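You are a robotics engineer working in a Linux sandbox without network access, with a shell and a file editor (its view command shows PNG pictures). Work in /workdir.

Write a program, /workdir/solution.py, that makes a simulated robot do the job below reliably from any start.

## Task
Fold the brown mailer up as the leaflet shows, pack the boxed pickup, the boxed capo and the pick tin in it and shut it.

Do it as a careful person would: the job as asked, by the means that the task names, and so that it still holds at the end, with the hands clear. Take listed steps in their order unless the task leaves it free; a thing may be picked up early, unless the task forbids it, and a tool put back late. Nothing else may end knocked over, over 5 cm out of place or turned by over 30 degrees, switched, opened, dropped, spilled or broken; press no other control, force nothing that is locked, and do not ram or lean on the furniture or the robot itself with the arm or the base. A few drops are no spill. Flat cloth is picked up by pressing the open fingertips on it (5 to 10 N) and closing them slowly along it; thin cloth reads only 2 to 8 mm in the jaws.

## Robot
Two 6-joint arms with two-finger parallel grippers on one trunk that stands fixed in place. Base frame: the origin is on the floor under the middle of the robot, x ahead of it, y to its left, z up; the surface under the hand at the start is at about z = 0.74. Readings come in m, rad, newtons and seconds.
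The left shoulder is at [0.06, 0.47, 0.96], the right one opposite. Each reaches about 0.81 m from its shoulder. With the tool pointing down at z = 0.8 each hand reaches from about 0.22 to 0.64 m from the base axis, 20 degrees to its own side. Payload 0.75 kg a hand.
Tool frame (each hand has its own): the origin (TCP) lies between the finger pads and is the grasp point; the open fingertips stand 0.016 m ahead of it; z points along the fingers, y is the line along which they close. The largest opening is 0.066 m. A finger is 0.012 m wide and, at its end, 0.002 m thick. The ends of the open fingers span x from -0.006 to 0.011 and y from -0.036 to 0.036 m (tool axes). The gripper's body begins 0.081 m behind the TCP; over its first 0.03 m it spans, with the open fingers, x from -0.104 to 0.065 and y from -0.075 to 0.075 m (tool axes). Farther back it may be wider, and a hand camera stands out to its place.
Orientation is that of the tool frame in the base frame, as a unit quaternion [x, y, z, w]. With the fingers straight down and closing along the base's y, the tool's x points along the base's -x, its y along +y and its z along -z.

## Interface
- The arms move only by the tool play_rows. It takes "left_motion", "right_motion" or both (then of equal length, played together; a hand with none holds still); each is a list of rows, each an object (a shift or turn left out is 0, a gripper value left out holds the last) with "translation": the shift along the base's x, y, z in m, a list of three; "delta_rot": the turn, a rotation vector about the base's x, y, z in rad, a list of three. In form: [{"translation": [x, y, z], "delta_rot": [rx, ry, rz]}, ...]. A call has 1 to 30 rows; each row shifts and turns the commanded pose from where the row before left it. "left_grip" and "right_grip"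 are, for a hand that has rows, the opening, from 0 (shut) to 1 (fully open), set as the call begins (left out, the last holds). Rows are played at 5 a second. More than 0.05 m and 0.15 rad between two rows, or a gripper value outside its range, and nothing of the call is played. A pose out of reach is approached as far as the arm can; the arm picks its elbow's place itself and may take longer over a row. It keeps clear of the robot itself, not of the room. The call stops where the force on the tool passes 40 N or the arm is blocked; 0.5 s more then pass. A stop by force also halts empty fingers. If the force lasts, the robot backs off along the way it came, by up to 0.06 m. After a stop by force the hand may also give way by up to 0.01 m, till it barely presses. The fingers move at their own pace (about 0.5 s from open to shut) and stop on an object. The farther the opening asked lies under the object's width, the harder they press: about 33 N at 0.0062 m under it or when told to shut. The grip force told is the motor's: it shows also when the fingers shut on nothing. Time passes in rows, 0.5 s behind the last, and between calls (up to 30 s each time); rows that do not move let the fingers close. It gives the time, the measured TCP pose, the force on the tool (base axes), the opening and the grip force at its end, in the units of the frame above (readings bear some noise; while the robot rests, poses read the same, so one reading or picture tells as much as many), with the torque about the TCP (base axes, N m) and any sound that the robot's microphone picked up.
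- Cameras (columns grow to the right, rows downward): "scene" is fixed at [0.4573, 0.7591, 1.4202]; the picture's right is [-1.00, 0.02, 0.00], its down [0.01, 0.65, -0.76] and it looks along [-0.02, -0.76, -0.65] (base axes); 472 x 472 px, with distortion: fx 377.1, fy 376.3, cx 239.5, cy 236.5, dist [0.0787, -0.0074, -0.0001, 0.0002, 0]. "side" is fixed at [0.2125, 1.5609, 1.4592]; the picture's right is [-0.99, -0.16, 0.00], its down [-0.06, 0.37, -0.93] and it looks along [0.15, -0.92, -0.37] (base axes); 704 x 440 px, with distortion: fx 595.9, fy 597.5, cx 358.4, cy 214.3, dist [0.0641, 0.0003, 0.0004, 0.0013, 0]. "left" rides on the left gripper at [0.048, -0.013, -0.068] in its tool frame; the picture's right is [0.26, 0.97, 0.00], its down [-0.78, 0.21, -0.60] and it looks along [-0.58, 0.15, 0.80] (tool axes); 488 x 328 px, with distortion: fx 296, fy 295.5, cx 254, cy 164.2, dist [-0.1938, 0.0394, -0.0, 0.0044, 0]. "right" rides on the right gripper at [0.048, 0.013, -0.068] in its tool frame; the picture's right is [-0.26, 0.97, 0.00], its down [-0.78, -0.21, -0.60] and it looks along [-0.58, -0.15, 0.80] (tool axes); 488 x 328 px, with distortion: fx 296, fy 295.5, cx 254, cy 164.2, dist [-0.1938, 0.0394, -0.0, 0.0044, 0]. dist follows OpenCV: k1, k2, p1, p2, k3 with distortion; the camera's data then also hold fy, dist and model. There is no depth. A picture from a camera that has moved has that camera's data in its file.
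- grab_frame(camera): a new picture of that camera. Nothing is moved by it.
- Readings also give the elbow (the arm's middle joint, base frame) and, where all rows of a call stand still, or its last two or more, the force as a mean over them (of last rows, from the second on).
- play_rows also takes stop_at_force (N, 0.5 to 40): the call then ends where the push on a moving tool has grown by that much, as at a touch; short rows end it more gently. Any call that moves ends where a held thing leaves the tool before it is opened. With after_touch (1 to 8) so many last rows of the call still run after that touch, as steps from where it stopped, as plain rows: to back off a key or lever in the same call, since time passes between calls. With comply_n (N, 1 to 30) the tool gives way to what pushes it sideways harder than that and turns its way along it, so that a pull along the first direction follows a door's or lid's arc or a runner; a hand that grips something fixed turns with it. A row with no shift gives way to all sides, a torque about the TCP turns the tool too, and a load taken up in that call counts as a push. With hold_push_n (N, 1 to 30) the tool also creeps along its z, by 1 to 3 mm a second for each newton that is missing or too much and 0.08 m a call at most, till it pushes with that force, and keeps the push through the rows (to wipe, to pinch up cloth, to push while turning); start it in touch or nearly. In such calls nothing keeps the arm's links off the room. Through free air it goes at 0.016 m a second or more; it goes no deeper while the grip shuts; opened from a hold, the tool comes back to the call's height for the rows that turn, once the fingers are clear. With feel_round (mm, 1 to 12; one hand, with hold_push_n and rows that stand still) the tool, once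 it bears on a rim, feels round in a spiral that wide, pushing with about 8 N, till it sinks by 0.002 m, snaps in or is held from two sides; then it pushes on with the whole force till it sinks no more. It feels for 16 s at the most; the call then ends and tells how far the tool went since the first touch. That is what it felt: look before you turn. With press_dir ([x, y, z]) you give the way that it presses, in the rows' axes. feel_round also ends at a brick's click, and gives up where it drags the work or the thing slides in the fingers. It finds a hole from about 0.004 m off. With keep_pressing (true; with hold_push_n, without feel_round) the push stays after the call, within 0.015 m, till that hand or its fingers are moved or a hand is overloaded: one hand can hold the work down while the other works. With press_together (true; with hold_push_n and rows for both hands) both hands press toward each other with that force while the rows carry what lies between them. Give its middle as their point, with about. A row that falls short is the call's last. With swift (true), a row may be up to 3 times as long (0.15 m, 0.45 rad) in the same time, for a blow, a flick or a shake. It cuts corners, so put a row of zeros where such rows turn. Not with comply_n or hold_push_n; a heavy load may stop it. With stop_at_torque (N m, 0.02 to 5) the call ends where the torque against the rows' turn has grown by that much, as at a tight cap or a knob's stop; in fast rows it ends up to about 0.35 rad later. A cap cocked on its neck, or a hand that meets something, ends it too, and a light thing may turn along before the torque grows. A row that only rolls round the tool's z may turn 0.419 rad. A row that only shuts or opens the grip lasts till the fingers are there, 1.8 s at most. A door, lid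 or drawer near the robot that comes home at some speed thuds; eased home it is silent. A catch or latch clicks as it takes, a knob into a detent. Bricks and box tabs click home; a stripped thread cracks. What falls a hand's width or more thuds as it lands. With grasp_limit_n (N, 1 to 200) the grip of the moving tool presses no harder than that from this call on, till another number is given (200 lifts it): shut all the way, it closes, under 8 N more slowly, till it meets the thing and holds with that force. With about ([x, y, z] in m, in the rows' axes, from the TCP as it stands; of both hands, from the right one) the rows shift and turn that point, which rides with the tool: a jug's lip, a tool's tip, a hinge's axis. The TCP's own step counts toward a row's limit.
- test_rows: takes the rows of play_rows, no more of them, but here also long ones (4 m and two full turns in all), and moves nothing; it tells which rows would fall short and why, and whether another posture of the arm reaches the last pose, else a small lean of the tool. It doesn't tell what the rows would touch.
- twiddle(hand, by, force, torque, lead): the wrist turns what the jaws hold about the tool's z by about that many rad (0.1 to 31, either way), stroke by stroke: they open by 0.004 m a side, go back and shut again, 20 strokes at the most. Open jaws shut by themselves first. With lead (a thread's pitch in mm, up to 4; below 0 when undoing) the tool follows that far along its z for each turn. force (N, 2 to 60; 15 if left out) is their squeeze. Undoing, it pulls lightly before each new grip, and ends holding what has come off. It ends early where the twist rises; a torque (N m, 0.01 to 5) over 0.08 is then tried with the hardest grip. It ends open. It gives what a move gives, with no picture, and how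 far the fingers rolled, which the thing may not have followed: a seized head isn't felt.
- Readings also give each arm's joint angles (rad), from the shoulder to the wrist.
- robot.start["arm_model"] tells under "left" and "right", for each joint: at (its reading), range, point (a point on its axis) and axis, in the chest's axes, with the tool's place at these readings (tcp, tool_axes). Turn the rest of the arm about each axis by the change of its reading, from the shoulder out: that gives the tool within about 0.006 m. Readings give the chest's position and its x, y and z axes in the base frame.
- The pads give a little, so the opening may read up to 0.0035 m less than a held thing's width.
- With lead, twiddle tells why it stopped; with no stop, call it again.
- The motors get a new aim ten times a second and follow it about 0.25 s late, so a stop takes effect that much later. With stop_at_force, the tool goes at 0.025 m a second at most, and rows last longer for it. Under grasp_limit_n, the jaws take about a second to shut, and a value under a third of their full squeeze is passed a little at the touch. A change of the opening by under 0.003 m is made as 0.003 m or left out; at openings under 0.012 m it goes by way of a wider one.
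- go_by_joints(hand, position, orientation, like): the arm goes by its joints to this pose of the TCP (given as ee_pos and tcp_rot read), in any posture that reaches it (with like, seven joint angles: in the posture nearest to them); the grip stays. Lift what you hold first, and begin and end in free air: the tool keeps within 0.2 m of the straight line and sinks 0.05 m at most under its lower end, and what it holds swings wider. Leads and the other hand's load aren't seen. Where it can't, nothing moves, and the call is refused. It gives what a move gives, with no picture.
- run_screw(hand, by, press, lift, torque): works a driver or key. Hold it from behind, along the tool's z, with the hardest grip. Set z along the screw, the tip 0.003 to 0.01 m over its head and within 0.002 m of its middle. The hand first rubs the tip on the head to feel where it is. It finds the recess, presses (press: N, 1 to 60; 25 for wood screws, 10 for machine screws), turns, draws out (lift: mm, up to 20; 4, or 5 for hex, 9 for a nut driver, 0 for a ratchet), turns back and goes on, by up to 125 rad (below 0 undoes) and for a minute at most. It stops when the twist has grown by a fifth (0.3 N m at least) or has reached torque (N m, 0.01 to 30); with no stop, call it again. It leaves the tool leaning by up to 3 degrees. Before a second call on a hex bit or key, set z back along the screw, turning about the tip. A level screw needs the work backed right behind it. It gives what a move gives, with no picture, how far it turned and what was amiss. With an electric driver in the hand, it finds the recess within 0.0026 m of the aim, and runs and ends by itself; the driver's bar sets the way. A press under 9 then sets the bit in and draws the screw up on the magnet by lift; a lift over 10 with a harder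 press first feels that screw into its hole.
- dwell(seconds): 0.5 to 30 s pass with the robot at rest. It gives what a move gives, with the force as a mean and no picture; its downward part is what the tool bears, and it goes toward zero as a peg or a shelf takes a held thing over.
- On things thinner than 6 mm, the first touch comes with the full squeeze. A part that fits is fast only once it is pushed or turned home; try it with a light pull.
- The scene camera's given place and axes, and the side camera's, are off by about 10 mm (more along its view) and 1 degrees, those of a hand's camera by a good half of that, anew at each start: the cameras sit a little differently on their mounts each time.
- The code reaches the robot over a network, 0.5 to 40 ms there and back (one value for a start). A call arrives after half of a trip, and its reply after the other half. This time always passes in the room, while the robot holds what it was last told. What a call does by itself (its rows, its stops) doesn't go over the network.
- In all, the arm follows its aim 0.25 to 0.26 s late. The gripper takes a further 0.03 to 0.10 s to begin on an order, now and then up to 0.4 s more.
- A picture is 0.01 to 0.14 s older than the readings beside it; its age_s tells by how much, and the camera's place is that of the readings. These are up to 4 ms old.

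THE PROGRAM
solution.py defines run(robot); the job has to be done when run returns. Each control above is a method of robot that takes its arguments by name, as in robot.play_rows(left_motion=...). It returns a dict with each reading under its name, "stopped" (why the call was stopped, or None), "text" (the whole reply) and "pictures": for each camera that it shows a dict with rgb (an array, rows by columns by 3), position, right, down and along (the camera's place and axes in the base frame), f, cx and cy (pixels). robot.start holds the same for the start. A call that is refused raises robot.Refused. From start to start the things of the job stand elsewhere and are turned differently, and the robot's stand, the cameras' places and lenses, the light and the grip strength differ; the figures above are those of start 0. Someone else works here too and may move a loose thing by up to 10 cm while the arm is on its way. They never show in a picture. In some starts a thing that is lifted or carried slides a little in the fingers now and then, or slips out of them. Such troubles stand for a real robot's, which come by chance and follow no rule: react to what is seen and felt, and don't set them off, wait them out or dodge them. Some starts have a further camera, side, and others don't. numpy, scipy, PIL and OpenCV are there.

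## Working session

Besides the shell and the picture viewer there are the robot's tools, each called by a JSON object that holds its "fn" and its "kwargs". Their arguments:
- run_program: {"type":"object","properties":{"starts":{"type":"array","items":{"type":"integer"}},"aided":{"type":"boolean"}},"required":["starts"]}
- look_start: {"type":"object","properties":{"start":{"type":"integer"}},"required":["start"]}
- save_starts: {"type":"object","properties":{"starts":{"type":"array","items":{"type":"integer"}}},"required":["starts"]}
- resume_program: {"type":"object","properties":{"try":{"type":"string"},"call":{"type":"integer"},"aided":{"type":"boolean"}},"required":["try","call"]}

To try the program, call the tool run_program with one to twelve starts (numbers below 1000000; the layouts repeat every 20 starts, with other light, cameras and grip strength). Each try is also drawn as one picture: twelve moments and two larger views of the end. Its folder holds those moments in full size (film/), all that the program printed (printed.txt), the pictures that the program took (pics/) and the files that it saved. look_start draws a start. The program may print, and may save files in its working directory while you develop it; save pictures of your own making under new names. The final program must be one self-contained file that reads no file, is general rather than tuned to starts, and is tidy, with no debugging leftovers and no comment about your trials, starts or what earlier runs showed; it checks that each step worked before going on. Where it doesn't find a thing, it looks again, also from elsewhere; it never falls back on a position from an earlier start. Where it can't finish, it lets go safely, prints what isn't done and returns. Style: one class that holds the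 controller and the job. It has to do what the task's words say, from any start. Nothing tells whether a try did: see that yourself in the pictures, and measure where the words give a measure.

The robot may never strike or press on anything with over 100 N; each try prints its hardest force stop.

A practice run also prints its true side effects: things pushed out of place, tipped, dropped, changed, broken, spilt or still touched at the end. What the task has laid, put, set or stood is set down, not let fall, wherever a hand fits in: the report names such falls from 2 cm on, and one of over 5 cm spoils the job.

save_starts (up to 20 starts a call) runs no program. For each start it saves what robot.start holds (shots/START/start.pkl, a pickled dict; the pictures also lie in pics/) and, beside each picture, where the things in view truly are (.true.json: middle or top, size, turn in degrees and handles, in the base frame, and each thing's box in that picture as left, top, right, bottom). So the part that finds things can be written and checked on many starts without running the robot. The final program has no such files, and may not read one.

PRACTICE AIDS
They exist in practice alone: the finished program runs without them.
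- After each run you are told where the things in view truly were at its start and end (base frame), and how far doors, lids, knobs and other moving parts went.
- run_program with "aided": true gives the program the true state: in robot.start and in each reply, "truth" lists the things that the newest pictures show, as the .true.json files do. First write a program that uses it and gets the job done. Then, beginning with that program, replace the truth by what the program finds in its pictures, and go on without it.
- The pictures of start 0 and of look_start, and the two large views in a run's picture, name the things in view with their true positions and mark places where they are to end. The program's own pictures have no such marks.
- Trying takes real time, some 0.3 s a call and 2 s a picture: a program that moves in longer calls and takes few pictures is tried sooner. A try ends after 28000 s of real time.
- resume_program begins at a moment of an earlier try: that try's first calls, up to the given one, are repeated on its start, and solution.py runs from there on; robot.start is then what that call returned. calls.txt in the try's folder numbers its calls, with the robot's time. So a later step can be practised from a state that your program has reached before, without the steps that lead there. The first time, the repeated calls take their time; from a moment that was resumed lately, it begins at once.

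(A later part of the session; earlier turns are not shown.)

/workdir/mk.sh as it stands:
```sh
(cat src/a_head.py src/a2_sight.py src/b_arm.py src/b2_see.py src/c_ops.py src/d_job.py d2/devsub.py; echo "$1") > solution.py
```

```bash
cd /workdir && cat src/d_job.py d2/devsub.py
```

```text
    # ---- the job

    def lies_at(self, spot, within=(10, 10, 3.5)):
        return (abs(spot_of(self.box) - spot) < within).all()

    def expect(self, hand, panel, least):
        """Look whether a panel stands at the angle that it should have reached."""
        self.unsure.add(panel)
        self.look(hand)
        if self.folds[panel] < least:
            raise Trouble(f'the {panel} panel stands at {self.folds[panel]:.0f} degrees')

    def hold_ear(self, grip):
        """Take the mailer by its left back ear; if it has tipped back, set its floor down."""
        if 'left' not in self.pinching:
            self.pinch('left', self.on_panel('left back ear', grip))
            if self.folds['floor'] > 3:
                self.turn('left', 'left back ear', 'floor', 0)

    def bring(self, hand, spot):
        """Carry the mailer to a spot with the hand that pinches it, and look with the other."""
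        for _ in range(3):
            if not self.lies_at(spot, (5, 5, 2)):
                self.park(OTHER[hand])
                self.carry(hand, spot)
            self.look(OTHER[hand])
            if self.lies_at(spot, (7, 7, 2.5)):
                return
        if not self.lies_at(spot, (14, 14, 5)):
            raise Trouble('the mailer does not come along')

    def bring_by_ear(self, grip, spot):
        if not self.lies_at(spot):
            self.hold_ear(grip)
            self.bring('left', spot)

    def bring_by_wall(self, spot):
        if 'right' not in self.pinching:
            self.hold_wall('right')
        self.bring('right', spot)

    def lay_out(self, spot, within):
        """Bring the blank to where both hands reach its flaps."""
        for _ in range(6):
            if self.lies_at(spot, within):
                return
            if self.folds['left back ear'] > 60:
                self.hold_ear(LOW_EAR_GRIP)
                self.bring('left', spot)
                self.let_go('left', 30)
            else:
                self.drag(spot)
            self.park('right')
            self.look('left')
        if not self.lies_at(spot, (18, 18, 6)):
            raise Trouble('the blank does not slide')

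    def survey(self):
        self.calibrate(4)
        self.lay_out(FLAT_SPOT, (11, 11, 4))
        self.park('right')
        self.calibrate(7)

    def fold_up(self, hand, panel, holder, *how):
        """Fold a flap up from the table, while the other hand holds the blank down."""
        self.lay_out(HOOK_SPOT if 'top' in panel else FLAT_SPOT, (15, 15, 5))
        self.park(hand)
        self.hold(OTHER[hand], self.box @ holder, 13)
        self.look(hand)
        if np.linalg.norm((self.box @ holder - self.goal[OTHER[hand]])[:2, 3]) > 14:
            raise Trouble('the blank has moved')
        self.fold_flat(hand, panel, *how)
        self.expect(hand, panel, 78)
        self.let_go(OTHER[hand])

    def left_back_ear(self):
        self.fold_up('left', 'left back ear', hand_pose((75, 92, CARD), 0, 30, 0), (0, 92), 58.5, 90, 153, 24, 15)

    def right_back_ear(self):
        self.fold_up('right', 'right back ear', hand_pose((-45, 92, CARD), 270, 18, 240), (0, 92), 58.5, -90, 155, 33, 15)

    def left_hook(self):
        self.fold_up('left', 'left top', hand_pose((60, 0, CARD), 0, 30, 0), (0, 0), 74, 90, 170, 20, 5)

    def right_hook(self):
        self.fold_up('right', 'right top', hand_pose((-40, 0, CARD), 270, 20, 150), (0, 0), 74, -90, 170, 25, 5)

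    def front_wall(self):
        """Lift the blank by its ear for a finger to go under the front wall; then hold the floor down and fold."""
        finger, first = self.finger_at('front', (40, 0), -90), np.clip(self.folds['front'], 0, 45)
        self.park('right')
        self.hold_ear(LOW_EAR_GRIP)
        if spot_of(self.box)[2] < TURNING_SPOT[2] - 10:
            self.pitch(7, -131)
            self.carry('left', TURNING_SPOT)
            self.carry('left', FRONT_SPOT)
            self.pitch(-7, -131)
            self.peek('turned', 'left')  #DEV
        self.bring('left', FRONT_SPOT)
        self.pitch(-6.5, 210)
        under = finger(first + 6, 55, 45, OPEN)
        self.travel('right', under @ shift(0, 0, -45), grip=OPEN)
        self.move('right', under, step=5)
        self.peek('under', 'right')  #DEV
        self.pitch(3.5, 210)
        self.let_go('left', 30)
        self.hold('left', self.box @ hand_pose((40, 28, CARD + 3), 180, 40, 100), 15)
        self.peek('held', 'right')  #DEV
        self.unsure.add('front')
        self.box = self.box @ shift(0, 3, 0)
        self.move('right', finger(first + 18, 69.1, 42) @ shift(0, 0, 17), grip=36, least=4)
        self.push_over('right', finger, 69.1, 162, 42, 42, 15, first + 20)
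        self.folds.update({'front': 80, 'left front ear': -12, 'right front ear': -12})
        self.expect('right', 'front', 68)
        self.let_go('left')

    def raise_back(self, top):
        """Fold the half raised back wall further by its pinched ear; bearing down on it keeps the mailer in place."""
        self.move('left', push=-10 * UP, least=2)
        self.turn('left', 'left back ear', 'back', top, step=4)
        self.peek('back up', 'left')  #DEV

    def back_wall(self):
        """Crease the back wall. At first the right fingertips stand before the front wall, or the mailer would slide along."""
        self.park('right')
        self.hold_ear(MIDDLE_EAR_GRIP)
        self.bring('left', BACK_SPOT)
        stop = self.box @ hand_pose((-65, -67, 7), -90, 42, -50)
        self.travel('right', stop @ shift(0, 0, -35), grip=0)
        self.move('right', stop, step=8)
        self.move('left', push=-3 * UP)
        self.turn('left', 'left back ear', 'back', 56, step=4)
        self.peek('half', 'left', 'right')  #DEV
        self.let_go('right', back=80)
        self.park('right')
        self.raise_back(86)
        self.expect('right', 'back', 70)
        self.move('left', push=(0, 0, 0), least=2)
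        self.turn('left', 'left back ear', 'back', 46)

    def right_front_ear(self):
        self.park('right')
        self.hold_ear(MIDDLE_EAR_GRIP)
        self.bring('left', RIGHT_EAR_SPOT)
        self.swing('right', 'right front ear', grip_at(139, -106, 80, 1), 152, 8, {'front': 84})

    def crease_outer(self, hand, slant):
        if self.folds[hand + ' outer'] < 22:
            self.raise_outer(hand, slant)
            self.expect(hand, hand + ' outer', 22)

    def right_side(self):
        """Roll the right wall over both ears. The lid leans back a little at first, or its wing would bar the inner wall."""
        self.bring_by_ear(MIDDLE_EAR_GRIP, RIGHT_WALL_SPOT)
        if 'left' in self.pinching:
            self.let_go('left', 30)
            self.unsure |= {'floor', 'back'}
            self.look('right')
        self.hold_ear(HIGH_EAR_GRIP)
        self.raise_back(86)
        self.expect('right', 'back', 74)
        self.turn('left', 'left back ear', 'back', 85)
        self.crease_outer('right', 45)
        self.raise_back(91)
        self.roll('right', 35)
        self.folds['back'] = 90
        self.unsure.discard('back')
        self.let_go('left', 30, 80)

    def left_front_ear(self):
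        self.bring_by_wall(LEFT_EAR_SPOT)
        self.swing('left', 'left front ear', grip_at(-139, -106, 98, 1), 152, 8, {'front': 86})

    def left_side(self):
        self.bring_by_wall(LEFT_WALL_SPOT)
        self.crease_outer('left', 35)
        self.roll('left', 27)
        for hand in set(HANDS) - self.latched:
            self.clicks = 0
            self.press_tabs(hand)
        self.folds.update({panel: 90 for panel in PANELS if 'front' in panel or 'back' in panel})
        for hand in HANDS:
            self.let_go(hand, 30, 70)
        self.park('left')
        self.look('right')

    def pack(self, name):
        if not self.lies_at(PACK_SPOT):
            self.bring_by_wall(PACK_SPOT)
            self.let_go('right', 30, 70)
        self.park('left')
        item, size = self.find_good(name)
        self.pick(name, item, size)
        self.place(name, size)
        place = self.box @ shift(GOODS[name][2], 0, CARD) @ spin(UP, 90)
        top = apply(place, (BLOCK * size * (0.6, 0.6, 1))[BLOCK[:, 2] > 0])
        view = self.peer(top, (200, 300))
        self.noted_good(view, name, [])  #DEV
        if self.share_of(view, cv2.dilate(self.tinted(view, *GOODS[name][1]), np.ones((15, 15))), top) < 0.5:
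            raise Trouble(f'the {name} is not in its place')

    def tuck_flap(self):
        self.look('right')
        if not self.lies_at(SHUT_SPOT):
            self.bring_by_wall(SHUT_SPOT)
            self.let_go('right', 30, 60)
        self.steady('right')
        self.swing('left', 'tuck', grip_at(-68, 288, -20, 1), 112, 5, rest=58)

    def steady(self, hand):
        """Hold the mailer by its front wall, and look with the other hand."""
        if hand not in self.pinching:
            self.park(OTHER[hand])
            self.hold_front(hand, *{'left': (-5, 18), 'right': (25, 28)}[hand])
            self.move(hand, push=-5 * UP, least=2)
            self.look(OTHER[hand], steady=True)

    def wing(self, hand):
        self.steady(OTHER[hand])
        self.fold_wing(hand)
        self.let_go(OTHER[hand], 30, 32)

    def lid(self):
        self.park('right')
        self.look('left', steady=True)
        if self.folds['lid'] < 68:
            self.tuck_in('left')
        else:
            self.travel('left', self.over_lid(self.lid_points(65, 90)[1], 12, 1, OPEN), height=150, grip=OPEN)
        self.press_lid('left')
        try:
            self.look('left', steady=True)
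        except Trouble:
            self.unsure |= {'lid', 'tuck'}
            raise

    def steps(self):
        return {
            'finding the blank': self.survey,
            'folding the left back ear': self.left_back_ear,
            'folding the right back ear': self.right_back_ear,
            'creasing the left side wall': self.left_hook,
            'creasing the right side wall': self.right_hook,
            'folding the front wall': self.front_wall,
            'creasing the back wall': self.back_wall,
            'folding the right front ear': self.right_front_ear,
            'rolling the right side wall': self.right_side,
            'folding the left front ear': self.left_front_ear,
            'rolling the left side wall': self.left_side,
            **{f'packing the {name}': functools.partial(self.pack, name) for name in GOODS},
            'folding the tuck flap': self.tuck_flap,
            'folding the left wing': functools.partial(self.wing, 'left'),
            'folding the right wing': functools.partial(self.wing, 'right'),
            'shutting the lid': self.lid}

    def clear_hands(self):
        """Put back what the right hand carries, let go of the mailer and take both hands out of the way."""
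        if self.picked_at is not None and self.width('right') > 12:
            self.travel('right', shift(40 * UP) @ self.picked_at, height=115)
            self.set_down(self.picked_at)
        self.picked_at = None
        for hand in HANDS:
            if self.goal[hand][2, 3] < TABLE + 260:
                self.let_go(hand, min(self.width(hand) + 24, OPEN), 40)
        for hand in HANDS:
            self.park(hand)
        if self.folds['right inner'] < 45 and ('back' in self.unsure or self.folds['back'] > 4):
            self.unsure |= {'floor', 'back'}

    def succeeds(self, what, step):
        """Do a step; after a failure, see how things lie and try it again."""
        for attempt in range(TRIES):
            try:
                if attempt:
                    self.clear_hands()
                    if step != self.survey:
                        self.look('left')
                step()
                return True
            except (Trouble, self.robot.Refused) as trouble:
                print(f'Trouble in {what}: {trouble}.')
                self.troubled(trouble)  #DEV
        return False

    def run(self):
        for hand in HANDS:
            self.go_home(hand)
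        left = self.steps()
        for what, step in self.steps().items():
            if not self.succeeds(what, step):
                break
            del left[what]
        self.succeeds('taking the hands away', self.clear_hands)
        print('Not done: ' + ', '.join(left) + '.' if left else 'The mailer is folded, packed and shut.')


def run(robot):
    MailerPacker(robot).run()


import time, glob, pickle, sys, traceback
np.set_printoptions(precision=1, suppress=True, linewidth=200)
SHORT = {'front wall': 'front', 'back wall': 'back', 'lid': 'lid', 'tuck flap': 'tuck'}
for _s in HANDS:
    SHORT.update({f'{_s} {a}': f'{_s} {b}' for a, b in (('front ear', 'front ear'), ('back ear', 'back ear'), ('lid wing', 'wing'),
                  ('outer wall', 'outer'), ('wall top', 'top'), ('inner wall', 'inner'))})
def brief(n): return ''.join(w[0] for w in n.split()).upper() if ' ' in n else n[0].upper()
class Dev(MailerPacker):
    def begin(s):
        s.log = []; s.n = 0; s.truth = {}; s.now = {}; s.line = []; s.take(s.robot.start)
    def take(s, r):
        for t in r.get('truth') or []:
            s.truth[t['name']] = t
            if 'now' in t and t['name'][13:] in SHORT: s.now[SHORT[t['name'][13:]]] = t['now']
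    def call(s, control, **k):
        r = super().call(control, **k); s.n += 1; s.take(r)
        e = {a: b for a, b in r.items() if a not in ('pictures', 'text')}
        e.update(control=control, goal=dict(s.goal), box=s.box, folds=dict(s.folds), n=s.n, errors=dict(s.errors), sent=dict(s.sent), where=[f.name for f in traceback.extract_stack()[:-1] if 'solution' in f.filename][1:])
        if control == 'grab_frame': e['pic'] = (k['camera'], dict(r['pictures'][k['camera']], rgb=cv2.imencode('.png', r['pictures'][k['camera']]['rgb'])[1]))
        for w in ('click', 'thud', 'crack'):
            if w in r.get('text', ''): print('SOUND', s.n, [l for l in r['text'].split('\n') if w in l][0][-90:])
        s.log.append(e); return r
    gauge = np.eye(4)
    def true_box(s, g=1):
        m = s.truth.get('brown mailer')
        if not m: return s.box
        return (s.gauge if g else np.eye(4)) @ on_table(m['centre'][0] * 1000, m['centre'][1] * 1000, m['yaw'])
    def trace(s, hand):
        p = apply(inverse(s.box), s.tip(hand)[:3, 3]); s.line.append(f'{p[2]:.1f}/{s.width(hand):.0f}')
    def peek(s, tag, *cams):
        if s.line: print('   ', ' '.join(s.line[i] for i in range(len(s.line)) if i % 3 == 0 or i == len(s.line) - 1)); s.line = []
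        old = getattr(s, 'old', {})
        for c in cams:
            s.call('grab_frame', camera=c); s.log[-1]['tag'] = tag
        m = s.truth.get('brown mailer', {'tilt': 0}); d = spot_of(inverse(s.box) @ s.true_box())
        t = ' '.join(f'{brief(k)}={v:.0f}' for k, v in s.now.items() if abs(v - old.get(k, 0)) > 1.5)
        s.old = dict(s.now)
        h = ''.join(f" w{s.width(c):.1f} e{(s.box[:3,:3].T @ (s.tip(c) - s.goal[c])[:3, 3]).round()}" for c in cams if c in HANDS)
        print(f"{s.n} {tag}: box{d.round()}{' tilt%d' % m['tilt'] if m['tilt'] else ''} {t}{h}")
    def locate(s, tag='at', *cams):
        s.peek(tag, *(cams or ['scene'])); s.box = s.true_box(); s.folds.update(s.now)
    def true_spot(s): return spot_of(s.true_box()) if 'brown mailer' in s.truth else np.zeros(3)
    def noted(s, views, found, unsure=()):
        v = views[-1]; st = found[0] if found else s.belief()
        s.log[-1].setdefault('noted', []).append(dict(belief=s.belief(), state={k: x for k, x in st.items() if isinstance(k, str)}, shake=st.get(v['key']), ok=bool(found), n=len(views), unsure=unsure, arm=v['arm'].astype(np.float32), now=dict(s.now), true=s.true_spot()))
        if not found: print(s.n, 'LOST', v['hand'], len(views), s.true_spot() - st['spot']); return
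        a = s.agreement([v], st); d = found[1]
        print(f"{s.n} look {v['hand'][0]}{len(views)} {len(a)}:{a.mean():.2f} e{st['spot'] - s.true_spot()} d{d['spot'].max():.1f}", ' '.join(f"{brief(p)}={st[p][0]:.0f}({s.now.get(p, 0):.0f})~{d[p][0]:.0f}" for p in PANELS if p in d and (p in unsure or abs(st[p][0] - s.now.get(p, 0)) > 6)))
    def noted_good(s, view, name, found):
        t = s.truth.get(name); s.log[-1]['good'] = name, found
        if t and found:
            off, pose, size = min(found, key=lambda one: one[0]); e = spot_of(inverse(s.gauge) @ pose) - (t['centre'][0] * 1000, t['centre'][1] * 1000, t['yaw']); e[2] = (e[2] + 90) % 180 - 90
            print(s.n, 'good', name, len(found), f'off {off:.1f} z {pose[2, 3]:.0f}', size, 'e', e)
        elif t: print(s.n, 'no fit', name, 'in box', spot_of(inverse(s.true_box(0)) @ on_table(t['centre'][0] * 1000, t['centre'][1] * 1000, t['yaw'])), t['centre'][2], t['tilt'])
    def calibrated(s, views, fingers, state, doubt, shakes):
        k = np.r_[[57.3] * 6, 1, 1, 1, [57.3] * 3]
        s.gauge = on_table(*state['spot']) @ inverse(s.true_box(0))
        print('CAL', state['spot'] - spot_of(s.true_box(0)), 'shakes', np.round(shakes).astype(int), 'agree', min(s.agreement([v], state).mean() for v in views).round(2), [f'{len(a)}:{a.mean():.2f}' for v in fingers for a in [s.agreement([v], state)]])
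        for v in fingers: print('   ', v['hand'], state[v['hand']] * k)
    def look(s, hand, steady=False):
        unsure = set(s.unsure)
        try: super().look(hand, steady); lost = False
        except Trouble as e:
            if not (HELP and s.truth and 'seen' in str(e)): raise
            lost = True; s.unsure.clear()
        if not s.truth: return
        now = dict(s.now)
        for h in HANDS:
            if s.folds[h + ' inner'] < 45: now[h + ' top'] = now.get(h + ' top', 0) + now.get(h + ' inner', 0); now[h + ' inner'] = 0
        now['floor'] = s.truth['brown mailer']['tilt'] if now.get('back', 0) > 20 else 0
        bad = {p: round(now[p]) for p in now if abs(now[p] - s.folds[p]) > (12 if p in unsure else 22) and not (p == 'floor' and now[p] < 12)}
        if lost or bad or (now['floor'] < 3 and not s.lies_at(s.true_spot(), (8, 8, 3))):
            for p in (print, say): p('WRONG', s.n, lost, bad, {p: round(s.folds[p]) for p in bad}, (spot_of(s.box) - s.true_spot()).round())
            if HELP: s.box = s.true_box(); s.folds.update(bad)
    def find_good(s, name, last=None):
        try: found = super().find_good(name, last)
        except Trouble:
            if not (HELP and s.truth): raise
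            found = None
        t = s.truth.get(name)
        if t:
            true = s.gauge @ shift(BOARD * UP) @ on_table(t['centre'][0] * 1000, t['centre'][1] * 1000, t['yaw'])
            if not found or np.linalg.norm((found[0] - true)[:2, 3]) > 10:
                for p in (print, say): p('WRONG', s.n, name, found and spot_of(found[0]) - spot_of(true))
                if HELP: found = true, GOODS[name][0]
        return found
    def troubled(s, e):
        for p in (print, say): p('TROUBLE', s.n, e, [f.name for f in traceback.extract_tb(e.__traceback__)][1:5])
        s.peek('trouble', 'scene', 'left', 'right')
    def check(s, name):
        s.wait(.5)
        pickle.dump({k: v for k, v in s.__dict__.items() if k not in ('robot', 'log')}, open(f'ck_{name}.pkl', 'wb'))
        print('CHECK', name, s.n, f"t={s.reading['clock']:.0f}", spot_of(s.box).round(), ' '.join(f'{brief(k)}={v:.0f}' for k, v in s.now.items() if abs(v) > 1.5))
def run(robot):
    global print, say
    out = open('out.txt', 'w'); say = print; print = functools.partial(say, file=out, flush=True)
    d = Dev.__new__(Dev); todo = None; ck = RESUME and pickle.load(open(glob.glob(f'/workdir/runs/{RESUME[0]}*/ck_{RESUME[1]}.pkl')[0], 'rb'))
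    if ck:
        d.__dict__.update(dict(unsure=set(), picked_at=None, adrift=set())); d.__dict__.update(ck); d.robot = robot; d.log = []; robot.start = dict(robot.start, pictures=d.start0['pictures'])
    else:
        d.__init__(robot); d.begin(); d.start0 = robot.start
        for h in HANDS: d.go_home(h)
    done = ''
    try:
        for i, (what, step) in enumerate(d.steps().items()):
            if (ck and i <= RESUME[1]) or i > UNTIL: continue
            if not d.succeeds(what, step): break
            d.check(i); done = what
        if UNTIL > 16: d.clear_hands(); d.peek('end', 'scene')
    finally:
        say('last done:', done, f'cpu {time.process_time():.0f}')
        pickle.dump(dict(log=d.log, mount=d.mount, start=d.start0), open('log.pkl', 'wb'))
HELP = False; RESUME = None; UNTIL = 99; TRIES = 3
```

```bash
cd /workdir && cat src/b2_see.py
```

```text
    # ---- fitting the mailer's shape to pictures

    def view_from(self, hand, pose, picture):
        """A picture of a hand's camera, with all that is needed to fit the mailer to it."""
        other = OTHER[hand]
        return dict(picture, hand=hand, joints=self.joints(hand, pose), key=object(),
                    arm=self.arm_points(other, self.tip(other), self.width(other)))

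    def snap(self, hand):
        self.wait(0.5)
        picture = self.call('grab_frame', camera=hand)['pictures'][hand]
        view = self.view_from(hand, camera_of(picture) @ inverse(self.mount[hand]), picture)
        view['brightness'] = brightness_of(view['rgb'])
        dark = view['brightness'] < 0.42
        self.blind[hand] += 0.25 * (dark - self.blind[hand])
        view['fingers'] = cv2.dilate(np.uint8(dark & (self.blind[hand] > 0.75)), np.ones((5, 5))) > 0
        view['warmth'] = np.where(view['fingers'], np.nan, warmth_of(view['rgb']))
        return view

    def camera(self, view, errors, shake=np.zeros(6)):
        """Where a camera truly was, given its arm's errors: six of the joints and six of the mount."""
        hand = view['hand']
        return self.chain(hand, view['joints'] + errors[:6])[0] @ self.mount[hand] @ nudge(errors[6:] + shake)

    def belief(self):
        """All that is taken to be known, in the form that the fits work on."""
        return {'spot': spot_of(self.box), **{hand: self.errors[hand].copy() for hand in HANDS},
                **{panel: np.array([float(angle)]) for panel, angle in self.folds.items()}}

    def believe(self, state):
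        self.seen, self.box = state, on_table(*state['spot'])
        self.folds = {panel: state[panel][0] for panel in PANELS}

    def seen_panels(self, view, state):
        """The poses of all panels, and last of the fingertips, in a camera's axes."""
        hand = view['hand']
        camera = self.camera(view, state[hand], state.get(view['key'], np.zeros(6)))
        panels = inverse(camera) @ on_table(*state['spot']) @ stacked_poses(tuple(state[panel][0] for panel in PANELS))
        return np.vstack([panels, inverse(self.mount[hand] @ nudge(state[hand][6:]))[None]])

    def outline(self, view, state):
        """The edge points that a view should show: panel, place on it, pixel and outward direction in the picture."""
        poses = self.seen_panels(view, state)
        if 'arm' in view:
            panels, points, along, out = skyline(poses)
        else:
            panels, points, along, out = finger_edges()
            along, out = along @ poses[-1, :3, :3].T, out @ poses[-1, :3, :3].T
        rays = placed(poses, panels, points)
        pixels = project(view, rays)
        normals = unit((project(view, rays + along) - pixels)[:, ::-1] * (1, -1) + 1e-9)
        normals *= np.sign((normals * (project(view, rays + out) - pixels)).sum(1))[:, None]
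        keep = np.flatnonzero(in_frame(view, pixels) & (rays[:, 2] > 30))
        if 'arm' in view:
            keep = keep[unhidden(rays[keep], apply(inverse(self.camera(view, state[view['hand']])), view['arm']))]
        return panels[keep], points[keep], pixels[keep], normals[keep]

    def slopes(self, view, state, spreads, panels, points, pixels, normals):
        """How far each edge point moves outward in the picture when an unknown changes by its spread."""
        columns = []
        for name, spread in spreads.items():
            for change in np.diag(spread) / 100:
                moved = pixels
                if name in (view['hand'], view['key'], 'spot', *PANELS):
                    changed = {**state, name: state.get(name, 0) + change}
                    moved = project(view, placed(self.seen_panels(view, changed), panels, points))
                columns.append(((moved - pixels) * normals).sum(1) * 100)
        return np.array(columns).T

    def fit(self, views, state, spreads, reaches=(24, 14, 8, 5, 4), shake=1):
        """Change the unknowns, each within about its spread, until the edges match the pictures."""
        spreads = {**spreads, **{view['key']: shake * CAMERA_SHAKE for view in views}}
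        state = {**{view['key']: np.zeros(6) for view in views}, **state}
        usual = {name: state[name] * (name in ('spot', *PANELS)) for name in spreads}
        scale, ends = np.concatenate(list(spreads.values())), np.cumsum([len(spread) for spread in spreads.values()])
        change = np.concatenate([state[name] - usual[name] for name in spreads]) / scale
        for reach in reaches:
            slopes, gaps = [], []
            for view in views:
                outline = self.outline(view, state)
                gap, _ = find_edges(view['warmth'], *outline[2:], reach)
                slopes.append(self.slopes(view, state, spreads, *(part[~np.isnan(gap)] for part in outline)))
                gaps.append(gap[~np.isnan(gap)])
            slopes, gaps, step = np.vstack(slopes), np.concatenate(gaps), np.zeros(len(scale))
            for width in np.geomspace(reach, max(reach / 5, 0.8), 6):
                weights = 1 / (1 + ((gaps - slopes @ step) / width) ** 2) ** 2 / (EDGE_NOISE ** 2 + width ** 2)
                knowledge = slopes.T @ (slopes * weights[:, None]) + np.eye(len(scale))
                step = np.linalg.solve(knowledge, slopes.T @ (weights * gaps) - change)
            change += step
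            state.update({name: usual[name] + part for name, part in zip(spreads, np.split(change * scale, ends))})
        doubt = np.sqrt(np.diag(np.linalg.inv(knowledge))) * scale
        return state, dict(zip(spreads, np.split(doubt, ends)))

    def on_bare_table(self, view, state, panels, points):
        """Which edge points have the middle of the table behind them."""
        camera = self.camera(view, state[view['hand']])
        rays = placed(self.seen_panels(view, state), panels, points) @ camera[:3, :3].T
        behind = camera[:2, 3] + rays[:, :2] * (camera[2, 3] - TABLE) / np.maximum(-rays[:, 2:], 1)
        return ((behind > BARE_TABLE[0]) & (behind < BARE_TABLE[1])).all(1)

    def agreement(self, views, state, panel=None, within=2.5):
        """For each edge point that can be seen, of the mailer or of one panel, whether the picture has an edge there."""
        agreed = []
        for view in views:
            panels, points, pixels, normals = self.outline(view, state)
            gap, seen = find_edges(view['warmth'], pixels, normals, int(within) + 1)
            lit = sample(view['brightness'], pixels + 6 * normals) > 0.3
            seen &= (abs(gap) < within) | (lit & self.on_bare_table(view, state, panels, points))
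            agreed += list((abs(gap) < within)[seen & (np.isin(panels, BRANCHES[panel]) if panel else True)])
        return np.array(agreed, float)

    def search(self, view, state):
        """The three spots near the believed one at which the mailer's skyline would best part card from table."""
        poses = self.seen_panels(view, state)
        panels, points, _, out = (part[::3] for part in skyline(poses))
        eye, scores = inverse(self.camera(view, state[view['hand']])), []
        pairs = apply(inverse(eye @ on_table(*state['spot'])), np.vstack([placed(poses, panels, points) + far * out for far in (-11, 11)]))
        spots = state['spot'] + grid(-SEARCH_SPAN, SEARCH_SPAN, np.array([12, 12, 3.5]))
        for some in np.array_split(spots, 60):
            inside, outside = np.split(sample(view['warmth'], project(view, apply(eye @ on_table(*some.T), pairs))), 2, axis=1)
            scores.append(np.nansum(np.clip(inside - outside, -0.07, 0.07) - 0.015, axis=1))
        scores = np.concatenate(scores)
        for _ in range(3):
            best = spots[scores.argmax()]
            scores[(abs(spots - best) < (30, 30, 10)).all(1)] = -np.inf
            yield best

    def scan(self, views, state, panels):
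        """The state with the angles for some folds that suit the pictures best."""
        ranges = [np.arange(-3.0, GREATEST_FOLDS.get(panel.split()[-1], 115), 4.5) for panel in panels]
        states = [{**state, **dict(zip(panels, np.transpose([angles])))} for angles in itertools.product(*ranges)]
        return max(states, key=lambda state: (self.agreement(views, state, within=4) - 0.5).sum())

    def recognise(self, views, spreads, unsure=(), shake=1):
        """The state that explains some views, and its doubts; None if there is none."""
        belief = self.belief()
        for spot in itertools.chain([belief['spot']], self.search(views[-1], belief)):
            state, doubt = self.fit(views, {**belief, 'spot': spot}, spreads, shake=shake)
            for panel in unsure:
                agreed = self.agreement(views, state, panel)
                if len(agreed) > 5 and not mostly(agreed, 5):
                    chain = [panel] + [child for child in unsure if PANELS[child][0] == panel][:1]
                    state, doubt = self.fit(views, self.scan(views, state, chain), spreads, (8, 5, 4))
            if all(mostly(self.agreement([view], state), 30) for view in views):
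                return state, doubt
        return None

    # ---- looking

    def would_tell(self, view, state, spreads):
        """What a view would tell about some unknowns, in units of their spreads, and from how many edge points."""
        outline = panels, points, pixels, _ = self.outline(view, state)
        good = (sample(self.blind[view['hand']], pixels) < 0.5) & self.on_bare_table(view, state, panels, points)
        slopes = self.slopes(view, state, {**spreads, view['key']: 2 * CAMERA_SHAKE}, *(part[good] for part in outline))
        told = slopes.T @ slopes / (2 * EDGE_NOISE) ** 2
        return told[:-6, :-6] - told[:-6, -6:] @ np.linalg.solve(told[-6:, -6:] + np.eye(6), told[-6:, :-6]), good.sum()

    def vantages(self, hand, targets, distances, steepest=48):
        """Free poses, drawn by chance, from which a hand's camera looks down at one of some points."""
        obstacles = self.obstacles(hand)
        for _ in range(3000):
            bearing, toward = self.random.uniform(0, 360, 2)
            pose = hand_pose((0, 0, 0), bearing, self.random.uniform(0, 55), toward)
            camera = pose @ self.mount[hand]
            if -camera[2, 2] < cos_sin(steepest)[1]:
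                continue
            pose[:3, 3] = self.random.choice(targets) - apply(camera, (0, 0, self.random.uniform(*distances)))
            points = apply(pose, gripper_points(OPEN))
            if (points[:, 2].min() > TABLE + 70 and (points[:, :2] @ FREE_SPACE[:, :2].T < FREE_SPACE[:, 2]).all()
                    and (pose @ self.mount[hand])[0, 3] > PLATFORM_EDGE + 35 and self.slack(hand, pose[None]) > 0.1
                    and obstacles.query(self.arm_points(hand, pose, OPEN), distance_upper_bound=45)[0].min() > 40):
                yield pose

    def view(self, hand, spreads, wanted, views, far=False):
        """Take the picture that adds most to what some views tell about the wanted unknowns."""
        state = self.belief()
        known = sum((self.would_tell(view, state, spreads)[0] for view in views), np.eye(sum(map(len, spreads.values()))))
        weights = np.concatenate([np.full(len(spread), (name in wanted) / len(spread)) for name, spread in spreads.items()])
        card = self.card_points()

        def worth(pose):
            view = self.view_from(hand, pose, self.robot.start['pictures'][hand])
            view['joints'] -= self.errors[hand][:6]
            told, count = self.would_tell(view, state, spreads)
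            doubts = np.diag(np.linalg.inv(known + told))
            way = abs(view['joints'] - self.read_joints(hand)) @ (1, 1, 1, 0.4, 0.4, 0.3)
            return (1.5 if far else 0.7) * np.log(1 + min(count, 300 if far else 130)) - weights @ np.log(doubts) - way / 5

        poses = list(itertools.islice(self.vantages(hand, (card + card.mean(0)) / 2, (340, 470) if far else (210, 380)), 40))
        if not poses:
            raise Trouble(f'the {hand} hand has no room to look from')
        self.travel(hand, max(poses, key=worth), grip=OPEN)
        return self.snap(hand)

    def look(self, hand, steady=False):
        """Find where the mailer lies and how its panels stand; if it has lain steady, it should be near where it was."""
        before, views, lost, unsure = spot_of(self.box), [], False, [panel for panel in PANELS if panel in self.unsure]
        for _ in range(6):
            spreads = {'spot': SPOT_SPREAD / (3 if steady else 1), **self.fold_spreads(unsure)}
            view = self.view(hand, spreads, ('spot', *unsure), views, lost)
            views, doubt, lost = self.take_in(view, views, spreads, unsure)
            if doubt and (doubt['spot'] < (2.2, 2.2, 1)).all() and all(
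                    doubt[panel] < 4 and mostly(self.agreement(views, self.seen, panel), 5) for panel in unsure):
                break
        if not views:
            raise Trouble('the mailer is not to be seen')
        self.unsure.clear()
        if steady and not self.lies_at(before, SPOT_SPREAD):
            self.look(hand)

    def take_in(self, view, views, spreads, unsure):
        """Fit a new view together with earlier ones, else alone; gives the views now believed, their doubts, and if it is lost."""
        for some in ([views + [view]] if views else []) + [[view]]:
            found = self.recognise(some, spreads, unsure)
            self.noted(some, found, unsure)  #DEV
            if found and (len(some) > len(views) or len(views) < 2 or not self.lies_at(found[0]['spot'], (15, 15, 5))):
                self.believe(found[0])
                return some, found[1], False
        return views, None, not found

    def fold_spreads(self, unsure):
        """How far the panels may stand from their believed angles; those that were worked on may stand anyhow."""
        numbers = {number for panel, angle in self.folds.items() if abs(angle) > 4 or panel in unsure for number in BRANCHES[panel]}
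        walled = self.folds['left inner'] > 45
        return {panel: np.array([12.0 if panel in unsure else 2.5 if walled else 5.0]) for number, panel in enumerate(PANELS)
                if number in (BRANCHES['lid'] if walled else numbers) and 'inner' not in panel}

    def calibrate(self, count):
        """Learn the errors of the arms and their cameras from many views of the flat blank."""
        spreads = {'spot': np.array([20, 20, 6.0]), **dict.fromkeys(HANDS, ARM_ERRORS)}
        for _ in range(3):
            views, fingers = [], []
            for hand in HANDS:
                own = []
                for _ in range(count + 5):
                    view = self.view(hand, spreads, [hand], views + own, far=not own)
                    found = self.recognise([view], {'spot': spreads['spot']}, shake=12)
                    self.noted([view], found)  #DEV
                    if found:
                        view['floor'] = self.seen_panels(view, found[0])[0]
                        own.append(view)
                        self.believe(found[0])
                    if len(own) == count:
                        break
                else:
                    raise Trouble('the blank is not to be seen')
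                views += own
                fingers.append(dict(own[0], key=object(), warmth=-0.2 * np.median([view['brightness'] for view in own], 0)))
                del fingers[-1]['arm']
                self.park(hand)
            if self.reconcile(views, fingers, spreads):
                return
        raise Trouble('the views of the blank do not agree')

    def reconcile(self, views, fingers, spreads):
        """Fit the arms' errors to views that each have been fitted alone; tells whether all of them then agree."""
        state = self.belief()
        for view in views:
            off = inverse(self.camera(view, state[view['hand']] * (np.arange(12) < 6))) @ self.box @ inverse(view['floor'])
            state[view['key']] = np.r_[off[:3, 3], turn_between(np.eye(4), off)] - state[view['hand']][6:]
        state, _ = self.fit(views, state, spreads, (6, 8, 5))
        state, doubt = self.fit(views + fingers, state, spreads, (12, 8, 5, 3))
        shakes = [np.linalg.norm(state[view['key']] / CAMERA_SHAKE) for view in views]
        self.calibrated(views, fingers, state, doubt, shakes)  #DEV
        if max(shakes) > 9 or not all(mostly(self.agreement([view], state), 20) for view in views):
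            return False
        self.believe(state)
        self.table_tint = np.nanmedian([self.tint_around(view, state) for view in views if view['hand'] == 'right'], 0)
        for hand in HANDS:
            self.errors[hand] = state[hand]
            self.resume(hand, self.sent[hand])
        return True

    def tint_around(self, view, state):
        _, _, pixels, normals = self.outline(view, state)
        return [np.nanmedian(sample(layer + 0 * view['warmth'], pixels + 8 * normals)) for layer in np.moveaxis(tint_of(view['rgb']), -1, 0)]

    # ---- seeing the goods

    def tinted(self, view, tint, within):
        """The pixels of the right camera's picture that have a tint."""
        off = np.linalg.norm(tint_of(view['rgb']) - self.table_tint - tint, axis=-1)
        return cv2.medianBlur(np.uint8((off < within) & ~view['fingers']), 3)

    def pixels_of(self, view, points):
        return project(view, apply(inverse(self.camera(view, self.errors[view['hand']])), points))

    def share_of(self, view, mask, points):
        """The share of those points that a view can show which lie in a mask."""
        pixels = self.pixels_of(view, points)
        shown = sample(1.0 * view['fingers'], pixels) < 0.5
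        return (sample(1.0 * mask, pixels[shown]) > 0.5).sum() / max(shown.sum(), 1)

    def fit_block(self, view, hull, size):
        """The pose of a block that best fills a convex outline in a picture, and how many mm the outline is off."""
        camera = self.camera(view, self.errors['right'])
        lens = np.array([[view['f'], 0, view['cx']], [0, view['fy'], view['cy']], [0, 0, 1]])
        rays = np.c_[cv2.undistortPoints(hull.astype(float), lens, view['dist'])[:, 0], np.ones(len(hull))] @ camera[:3, :3].T
        eye, top = camera[:3, 3], TABLE + BOARD + size[2]
        ways = np.array(cos_sin(np.arange(0, 360, 10)))

        def reach(rays):
            """How far what lies along some rays extends each way, at the height of the block's top."""
            return ((eye[:2] + rays[:, :2] * (eye[2] - top) / np.maximum(-rays[:, 2:], 0.01)) @ ways).max(0)

        def gaps(spot):
            gaps = reach(apply(shift(BOARD * UP) @ on_table(*spot), BLOCK * size) - eye) - seen
            return gaps - np.clip(gaps.mean(), -2, 4)

        seen = reach(rays)
        middle = ways @ seen / 18
        best = least_squares(gaps, min(((*middle, yaw) for yaw in range(0, 180, 15)), key=lambda spot: gaps(spot).std()), loss='soft_l1')
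        return shift(BOARD * UP) @ on_table(*best.x), abs(best.fun).mean()

    def good_in(self, view, name, tolerance):
        """The pose and the size of one of the goods, which may also lie on its side, if a view shows it."""
        (length, width, height), (tint, within), _ = GOODS[name]
        mask, found = self.tinted(view, tint, within), []
        for hull in hulls_of(mask):
            for size, handicap in (((length, width, height), 0), ((length, height, width), 1.2)):
                pose, off = self.fit_block(view, hull, size)
                around = apply(pose, (BLOCK * np.add(size, (44, 44, 0)))[(BLOCK[:, 2] > 0) & (abs(BLOCK[:, :2]).max(1) > 0.4)])
                if off + handicap < tolerance and np.hypot(*pose[:2, 3]) < 800 and self.share_of(view, mask, around) < 0.2:
                    found.append((off + handicap, pose, size))
        self.noted_good(view, name, found)  #DEV
        return min(found, key=lambda one: one[0])[1:] if found else None

    def peer(self, points, distances):
        """Take a steep picture with the right camera that shows as many of some points as can be."""
        card, picture = self.box @ stacked_poses(tuple(self.folds.values())), self.robot.start['pictures']['right']

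        def worth(pose):
            eye = inverse(pose @ self.mount['right'] @ nudge(self.errors['right'][6:]))
            rays = apply(eye, points)
            hidden = cv2.dilate(self.blind['right'], np.ones((25, 25)))
            shown = (sample(hidden, project(picture, rays)) < 0.5) & in_frame(picture, project(picture, rays), 20)
            way = abs(self.joints('right', pose) - self.read_joints('right')) @ (1, 1, 1, 0.4, 0.4, 0.3)
            return 20 * (shown & ~on_card(eye @ card, rays, 0.98)).mean() - 2 * eye[2, 2] - way / 2

        middle = points.mean(0) + self.random.normal(0, 25, (50, 3))
        poses = list(itertools.islice(self.vantages('right', middle, distances, 55), 60))
        if not poses:
            raise Trouble('the right hand has no room to look from')
        self.travel('right', max(poses, key=worth), grip=OPEN)
        return self.snap('right')

    def find_good(self, name, last=None):
        """Look for one of the goods from near where it was last seen, else all over the table."""
        areas = iter(GOODS_AREAS)
        for _ in range(12):
            if last:
                last, before = self.good_in(self.peer(apply(last[0], BLOCK * np.add(last[1], (20, 20, 0))), (180, 250)), name, 3.2), last
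                if last and np.linalg.norm((last[0] - before[0])[:3, 3]) < 25:
                    return last
            elif area := next(areas, None):
                last = self.good_in(self.peer(apply(on_table(*area, 0), BLOCK * (200, 200, 0)), (300, 430)), name, 6)
        raise Trouble(f'the {name} is not to be seen')
```

```bash
cd /workdir && cat src/a2_sight.py; cat d2/dry.py
```

```text
# Pictures.
def nudge(by):
    """A small shift (mm) and turn (rad)."""
    return pose_of(cv2.Rodrigues(np.array(by[3:6], float))[0], by[:3])


def camera_of(picture):
    rot = Rotation.from_matrix(np.c_[picture['right'], picture['down'], picture['along']]).as_matrix()
    return pose_of(rot, np.array(picture['position']) * 1000)


def project(picture, points):
    """The pixels of points that are given in the camera's axes."""
    x, y = np.moveaxis(points[..., :2] / np.maximum(points[..., 2:], 1), -1, 0)
    k1, k2, p1, p2, k3 = picture['dist']
    r = np.minimum(x * x + y * y, 2)
    grow = 1 + r * (k1 + r * (k2 + r * k3))
    return np.stack([picture['f'] * (x * grow + 2 * p1 * x * y + p2 * (r + 2 * x * x)) + picture['cx'],
                     picture['fy'] * (y * grow + p1 * (r + 2 * y * y) + 2 * p2 * x * y) + picture['cy']], -1)


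def sample(layer, pixels):
    """A map's values at pixels; NaN off the picture."""
    return map_coordinates(layer, [pixels[..., 1], pixels[..., 0]], order=1, cval=np.nan)


def in_frame(picture, pixels, margin=6):
    return ((pixels > margin) & (pixels < np.subtract(picture['rgb'].shape[1::-1], margin))).all(-1)


def disc(size):
    return cv2.getStructuringElement(cv2.MORPH_ELLIPSE, (size, size))


def warmth_of(rgb):
    """How much redder than blue each pixel is, which tells card from table; NaN on the black grippers."""
    red, green, blue = np.moveaxis(cv2.GaussianBlur(rgb.astype(np.float32), (0, 0), 0.8), -1, 0)
    total = red + green + blue
    light = np.percentile(total, 75)
    black = ((total < 0.42 * light) & (red - blue < 0.1 * total + 4)).astype(np.uint8)
    black = cv2.dilate(cv2.morphologyEx(black, cv2.MORPH_OPEN, np.ones((5, 5))), np.ones((5, 5)))
    return np.where(black, np.nan, (red - blue) / (total + 12))


def brightness_of(rgb):
    grey = cv2.GaussianBlur(rgb.astype(np.float32), (0, 0), 0.8).sum(-1)
    return np.minimum(grey / np.percentile(grey, 75), 1)


def tint_of(rgb):
    """Each pixel's colour apart from its brightness, with light print taken out."""
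    logs = np.log(cv2.morphologyEx(cv2.GaussianBlur(rgb.astype(np.float32), (0, 0), 0.6), cv2.MORPH_OPEN, disc(9)) + 4)
    return logs[..., ::2] - logs[..., 1:2]


def hulls_of(mask):
    """The convex outlines of a mask's patches, alone and together with their neighbours."""
    for gap in (5, 25):
        count, groups = cv2.connectedComponents(cv2.dilate(mask, disc(gap)))
        for group in range(1, count):
            pixels = cv2.findNonZero(np.uint8(groups == group) * mask)
            hull = cv2.convexHull(pixels)
            if 400 < cv2.contourArea(hull) < len(pixels) * 7:
                yield hull


def sides_of(outline):
    """The corners of a convex outline, its sides and their outward normals."""
    corners = cv2.convexHull(np.array(outline, np.float32))[:, 0].astype(float)
    sides = np.roll(corners, -1, 0) - corners
    return corners, sides, unit(sides[:, ::-1] * (1, -1))


def rim_points():
    """Points along the sides of all panels: their panel's number, their place and their outward direction."""
    found = [(number, (*(corner + part * side), CARD / 2), (*normal, 0))
             for number, sides in enumerate(PANEL_SIDES) for corner, side, normal in zip(*sides)
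             for count in [int(np.hypot(*side) / 5)] for part in (np.arange(count) + 0.5) / max(count, 1)]
    return [np.array(column) for column in zip(*found)]


PANEL_SIDES = [sides_of(panel[3]) for panel in PANELS.values()]
RIM_PANEL, RIM_POINT, RIM_OUTWARD = rim_points()


def on_card(poses, rays, within=np.inf):
    """Which rays from the origin meet one of the panels at these poses, within a part of their length."""
    met = np.zeros(rays.shape[:-1], bool)
    for pose, (corners, _, normals) in zip(poses, PANEL_SIDES):
        eye, ways = -pose[:3, 3] @ pose[:3, :3], rays @ pose[:3, :3]
        far = (CARD / 2 - eye[2]) / (ways[..., 2:] + 1e-12)
        inside = (eye + far * ways)[..., :2] @ normals.T < (corners * normals).sum(1) + 1
        met |= inside.all(-1) & (far[..., 0] > 0) & (far[..., 0] < within)
    return met


def placed(poses, panels, points):
    return np.einsum('nij,nj->ni', poses[panels, :3, :3], points) + poses[panels, :3, 3]


def skyline(poses):
    """The points at which panels at these poses stand out against what is behind them, seen from the origin.

    Gives each one's panel, its place on that panel, and the directions along the edge and away from it.
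    """
    rot, rays = poses[RIM_PANEL, :3, :3], placed(poses, RIM_PANEL, RIM_POINT)
    outward = np.einsum('nij,nj->ni', rot, RIM_OUTWARD)
    along = np.cross(outward, rot[:, :, 2])
    out = unit(np.cross(along, rays))
    out *= np.sign((out * outward).sum(1))[:, None]
    points = RIM_POINT + np.sign((out * rot[:, :, 2]).sum(1))[:, None] * UP * CARD / 2
    rays = unit(placed(poses, RIM_PANEL, points))
    keep = (abs((along * rays).sum(1)) < 0.97) & ~on_card(poses, rays + np.multiply.outer((0.007, 0.02), out)).any(0)
    return RIM_PANEL[keep], points[keep], along[keep], out[keep]


def finger_edges():
    """The same for the open fingers as their camera sees them; they count as one more panel."""
    found = []
    for side in (-1, 1):
        for start, way, length, out in (((-3.5, 32.8, 0), (-0.349, 0.095, -1), 34, (-1, -1, 0)),
                                        ((6.25, 34.95, 0), (0.209, 0.419, -1), 34, (1, 0, 1)),
                                        ((-3.5, 32.8, 0), (1, 0, 0), 9.5, (0, -1, 1))):
            found += [np.array([np.add(start, np.multiply(way, step)), way, out]) * (1, side, 1)
                      for step in np.arange(1.5, length - 1, 0.7)]
    return np.full(len(found), len(PANELS)), *np.swapaxes(found, 0, 1)


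def unhidden(rays, blockers):
    depth = blockers @ unit(rays).T
    return ~(((blockers ** 2).sum(1)[:, None] - depth ** 2 < 100) & (depth > 30) & (depth < np.linalg.norm(rays, axis=1))).any(0)


def find_edges(warmth, pixels, normals, reach):
    """How far along each normal the card ends (NaN where it does not), and whether the place can be seen at all."""
    steps = np.arange(-reach - 4, reach + 5)
    lines = sample(warmth, pixels[:, None] + steps[:, None] * normals[:, None])
    drop = np.nan_to_num(lines[:, :-6] + lines[:, 1:-5] + 2 * lines[:, 2:-4] - 2 * lines[:, 4:-2] - lines[:, 5:-1] - lines[:, 6:]) / 4
    before, peak, after = drop[:, :-2], drop[:, 1:-1], drop[:, 2:]
    scores = np.minimum(peak, 0.1) * (peak >= np.maximum(before, after)) * (peak > 0.045) / (1 + (steps[4:-4] / reach) ** 2)
    best = np.arange(len(lines)), scores.argmax(1)
    fine = (before - after)[best] / np.minimum(2 * (before + after - 2 * peak)[best], -1e-9)
    return np.where(scores[best] > 0, steps[4:-4][best[1]] + fine, np.nan), ~np.isnan(lines[:, reach:reach + 9]).any(1)


def mostly(agreed, least):
    return len(agreed) >= least and agreed.mean() > 0.7
"""dry run of the job: reach slack, hand-hand and hand-card clearance.  args: [from to] [dx dy dyaw]"""
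import sys,pickle,json,glob,numpy as np,traceback,cv2,collections
sys.path.insert(0,'/workdir/d2')
from vl import *
import vl
vl.G['BEYOND_REACH']=-99
def grid6(a,b,c,d,e,f,s=9):
    return np.stack(np.meshgrid(*[np.linspace(p,q,max(2,int(abs(q-p)/s)+1)) for p,q in((a,b),(c,d),(e,f))]),-1).reshape(-1,3)
_C={}
def parts(w):
    w=round(w/2)*2
    if w not in _C:
        P={}
        for g,n in((1,'f+'),(-1,'f-')):
            P[n]=np.vstack([grid6(-3.5-26.5*min(1,d/64),8.5+18.5*min(1,d/64),g*w/2,g*(w/2+2+min(d,64)*.3),16-d,16-d) for d in np.arange(0,91,6)])
        P['rail']=grid6(-25,25,-76,76,-75,-102);P['cam']=grid6(38,62,-34,34,-68,-92);P['house']=grid6(-115,-25,-30,30,-90,-137);P['wrist']=grid6(-30,30,-35,35,-102,-230,14)
        _C[w]=(np.vstack(list(P.values()))-[2.5,0,16],np.array([k for k,v in P.items() for _ in v]))
    return _C[w]
def edges(o):
    o=cv2.convexHull(np.array(o,np.float32))[:,0].astype(float);d=np.roll(o,-1,0)-o;n=unit(np.c_[d[:,1],-d[:,0]]);return n,(n*o).sum(1)
ED={k:edges(v[3]) for k,v in PANELS.items()}
def clear(folds,pose,w,lim=10,skip=()):
    P,N=parts(w);P=apply(pose,P);out={}
    for n,T in panel_poses(folds).items():
        if n is None or n in skip or (abs(T-np.eye(4)).max()<.02):continue
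        Q=apply(inverse(T),P);d=np.hypot(np.maximum(0,(Q[:,:2]@ED[n][0].T-ED[n][1]).max(1)),np.maximum(0,abs(Q[:,2]-1.5)-1.5));i=d.argmin()
        if d[i]<lim:out[N[i]+':'+brief(n)]=round(d[i])
    m=np.char.str_len(N)>2;i=P[m,2].argmin()
    if P[m][i,2]<lim:out[N[m][i]+':table']=round(P[m][i,2])
    return out
def apart(a,wa,b,wb):
    (P,N),(Q,M)=parts(wa),parts(wb);d,i=cKDTree(apply(a,P)).query(apply(b,Q));j=d.argmin();return round(d[j]),str(N[i[j]]),str(M[j])
SKIP=('move','move_hands','play','order','<dictcomp>','<module>','succeeds')
class Dry(MailerPacker):
    rec=[];w={'left':66,'right':66};n=0;line=[];now={};off=np.zeros(3);watch=None
    def call(s,control,**k):s.n+=1;return {'stopped':None}
    adrift=set()
    def go_home(s,h):s.goal[h]=s.sent[h]=hand_pose((330,-300*SIDE[h],950),180);s.push[h]=np.zeros(3)
    def tip(s,h):return s.goal[h]
    def width(s,h):return s.w[h]
    def touch_down(s,h,pose,within=0):s.move(h,pose);return pose
    def move_hands(s,ways,**k):
        if k.get('grip') is not None:
            for h in ways:s.w[h]=54 if (k.get('squeeze') or 200)<5 and k['grip']>10 else 42 if k.get('squeeze')==14 else max(k['grip'],1)
        super().move_hands(ways,**k)
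    def order(s,h,pose,push):
        s.goal[h],s.push[h]=pose,push;st=[f.name for f in traceback.extract_stack() if f.filename=='<string>' and f.name not in SKIP]
        s.rec.append(dict(tag='/'.join(st[:3])+('~' if 'travel' in st else ''),h=h,goal=dict(s.goal),w=dict(s.w),box=s.box,folds=dict(s.folds)));return pose
    def turn(s,hand,panel,fold,angle,step=7):
        for a in np.linspace(s.folds[fold],angle,int(abs(angle-s.folds[fold])/step)+2)[1:]:
            grip=inverse(s.on_panel(panel,np.eye(4)))@s.goal[hand];s.folds[fold]=a;s.move(hand,s.on_panel(panel,grip))
    def carry(s,h,spot):super().carry(h,np.array(spot)+s.off)
    def lies_at(s,spot,within=0):return (abs(spot_of(s.box)-spot-s.off)<1).all()
    def latch(s,h,p):s.move(h,p,shift(-8*UP)@p,grip=9);s.pinching.add(h)
    def peek(s,*a):pass
    def noted_good(s,*a):pass
    def look(s,h,steady=0):s.park(h);s.unsure.clear()
    def expect(s,h,*a):s.look(h)
    def survey(s):s.box=on_table(*FLAT_SPOT+s.off)
    def pack(s,name):
        if not s.lies_at(PACK_SPOT):s.bring_by_wall(PACK_SPOT);s.let_go('right',30,70)
        s.park('left');s.w['right']=GOODS[name][0][1];s.place(name,GOODS[name][0])
def fresh(n=13):
    class R:start=pickle.load(open(f'/workdir/shots/{n}/start.pkl','rb'));Refused=KeyError
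    d=Dry(R);d.reading=dict(d.reading)
    for h in HANDS:d.go_home(h)
    return d
def report(d,rec,every=2,full=True):
    S=collections.OrderedDict()
    for r in rec:S.setdefault((r['tag'],r['h']),[]).append(r)
    for (tag,h),R in S.items():
        sl=d.slack(h,np.array([r['goal'][h] for r in R])[:,None]).min();ap=(99,);cl={}
        for r in (R[::every]+R[-1:])*full:
            a,b=r['goal']['left'],r['goal']['right']
            if np.linalg.norm((a-b)[:3,3])<380:ap=min(ap,apart(a,r['w']['left'],b,r['w']['right']))
            if not tag.endswith(('carry','drag','slide','bring')):
              for k,v in clear(r['folds'],inverse(r['box'])@r['goal'][h],r['w'][h]).items():
                if k[0]!='f' or '~' in tag:cl[k]=min(v,cl.get(k,99))
        if sl<(.03 if full else 0) or ap[0]<25 or cl:print(tag,h[0],f'slack {sl:.2f}' if sl<.03 else '',ap if ap[0]<25 else '',' '.join(f'{k}={v}' for k,v in cl.items()))
if __name__=='__main__':
    d=fresh();A=[int(a) for a in sys.argv[1:]];d.off=np.array(A[2:] or [0,0,0])
    for i,(what,step) in enumerate(d.steps().items()):
        if A and i>A[1]:break
        d.rec=[];step()
        if not A or i>=A[0]:report(d,d.rec,full=not A[2:])
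    print('calls',d.n)
```

```bash
cd /workdir && sh mk.sh && time python d2/dry.py 8 10 2>&1 | tail -70; cat tmp/l1.py; ls runs | tail -15
```

```text
right_side/roll r   house:T=8 house:L=8 cam:F=2 house:RW=9 rail:RI=0
left_side/roll l   house:T=8 house:L=8 house:LW=8 rail:LI=0
left_side/press_tabs r   cam:F=0
left_side/press_tabs l   house:L=8 house:LW=8
left_side/let_go l   house:L=8 house:LW=8
left_side/let_go r   cam:F=1 cam:RFE=3 cam:RO=1 rail:RT=3 rail:RI=4
calls 500
import sys;sys.path.insert(0,'/workdir/d2')
from vl import *
for s,h in [a.split(':') for a in sys.argv[1:]]:
    P,L=load(s);o=[];now={}
    for l in L:
        for t in l.get('truth') or []:
            if 'now' in t:now[t['name'][13:]]=t['now']
        if 'latch' in l['where'] and h+'_side' in l['where'] and 'left_ee_pos' in l:
            P.reading=l;P.errors=l['errors'];p=apply(inverse(l['box']),P.tip(h)[:3,3])
            o.append(f"{p[2]:.0f}/w{P.width(h):.1f}/g{l[h+'_gripper_force']:.0f}/F{l[h+'_contact_force'][2]:.0f}/T{now.get(h+' wall top',0):.0f}")
    print(s,h,' '.join(o[-15:]))
068_start202
068_start209
068_start211
069_start302
069_start303
069_start304
069_start305
069_start307
069_start309
069_start310
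069_start311
069_start313
069_start316
069_start318
069_start319
real	0m3.336s
user	0m3.478s
sys	0m0.052s
```

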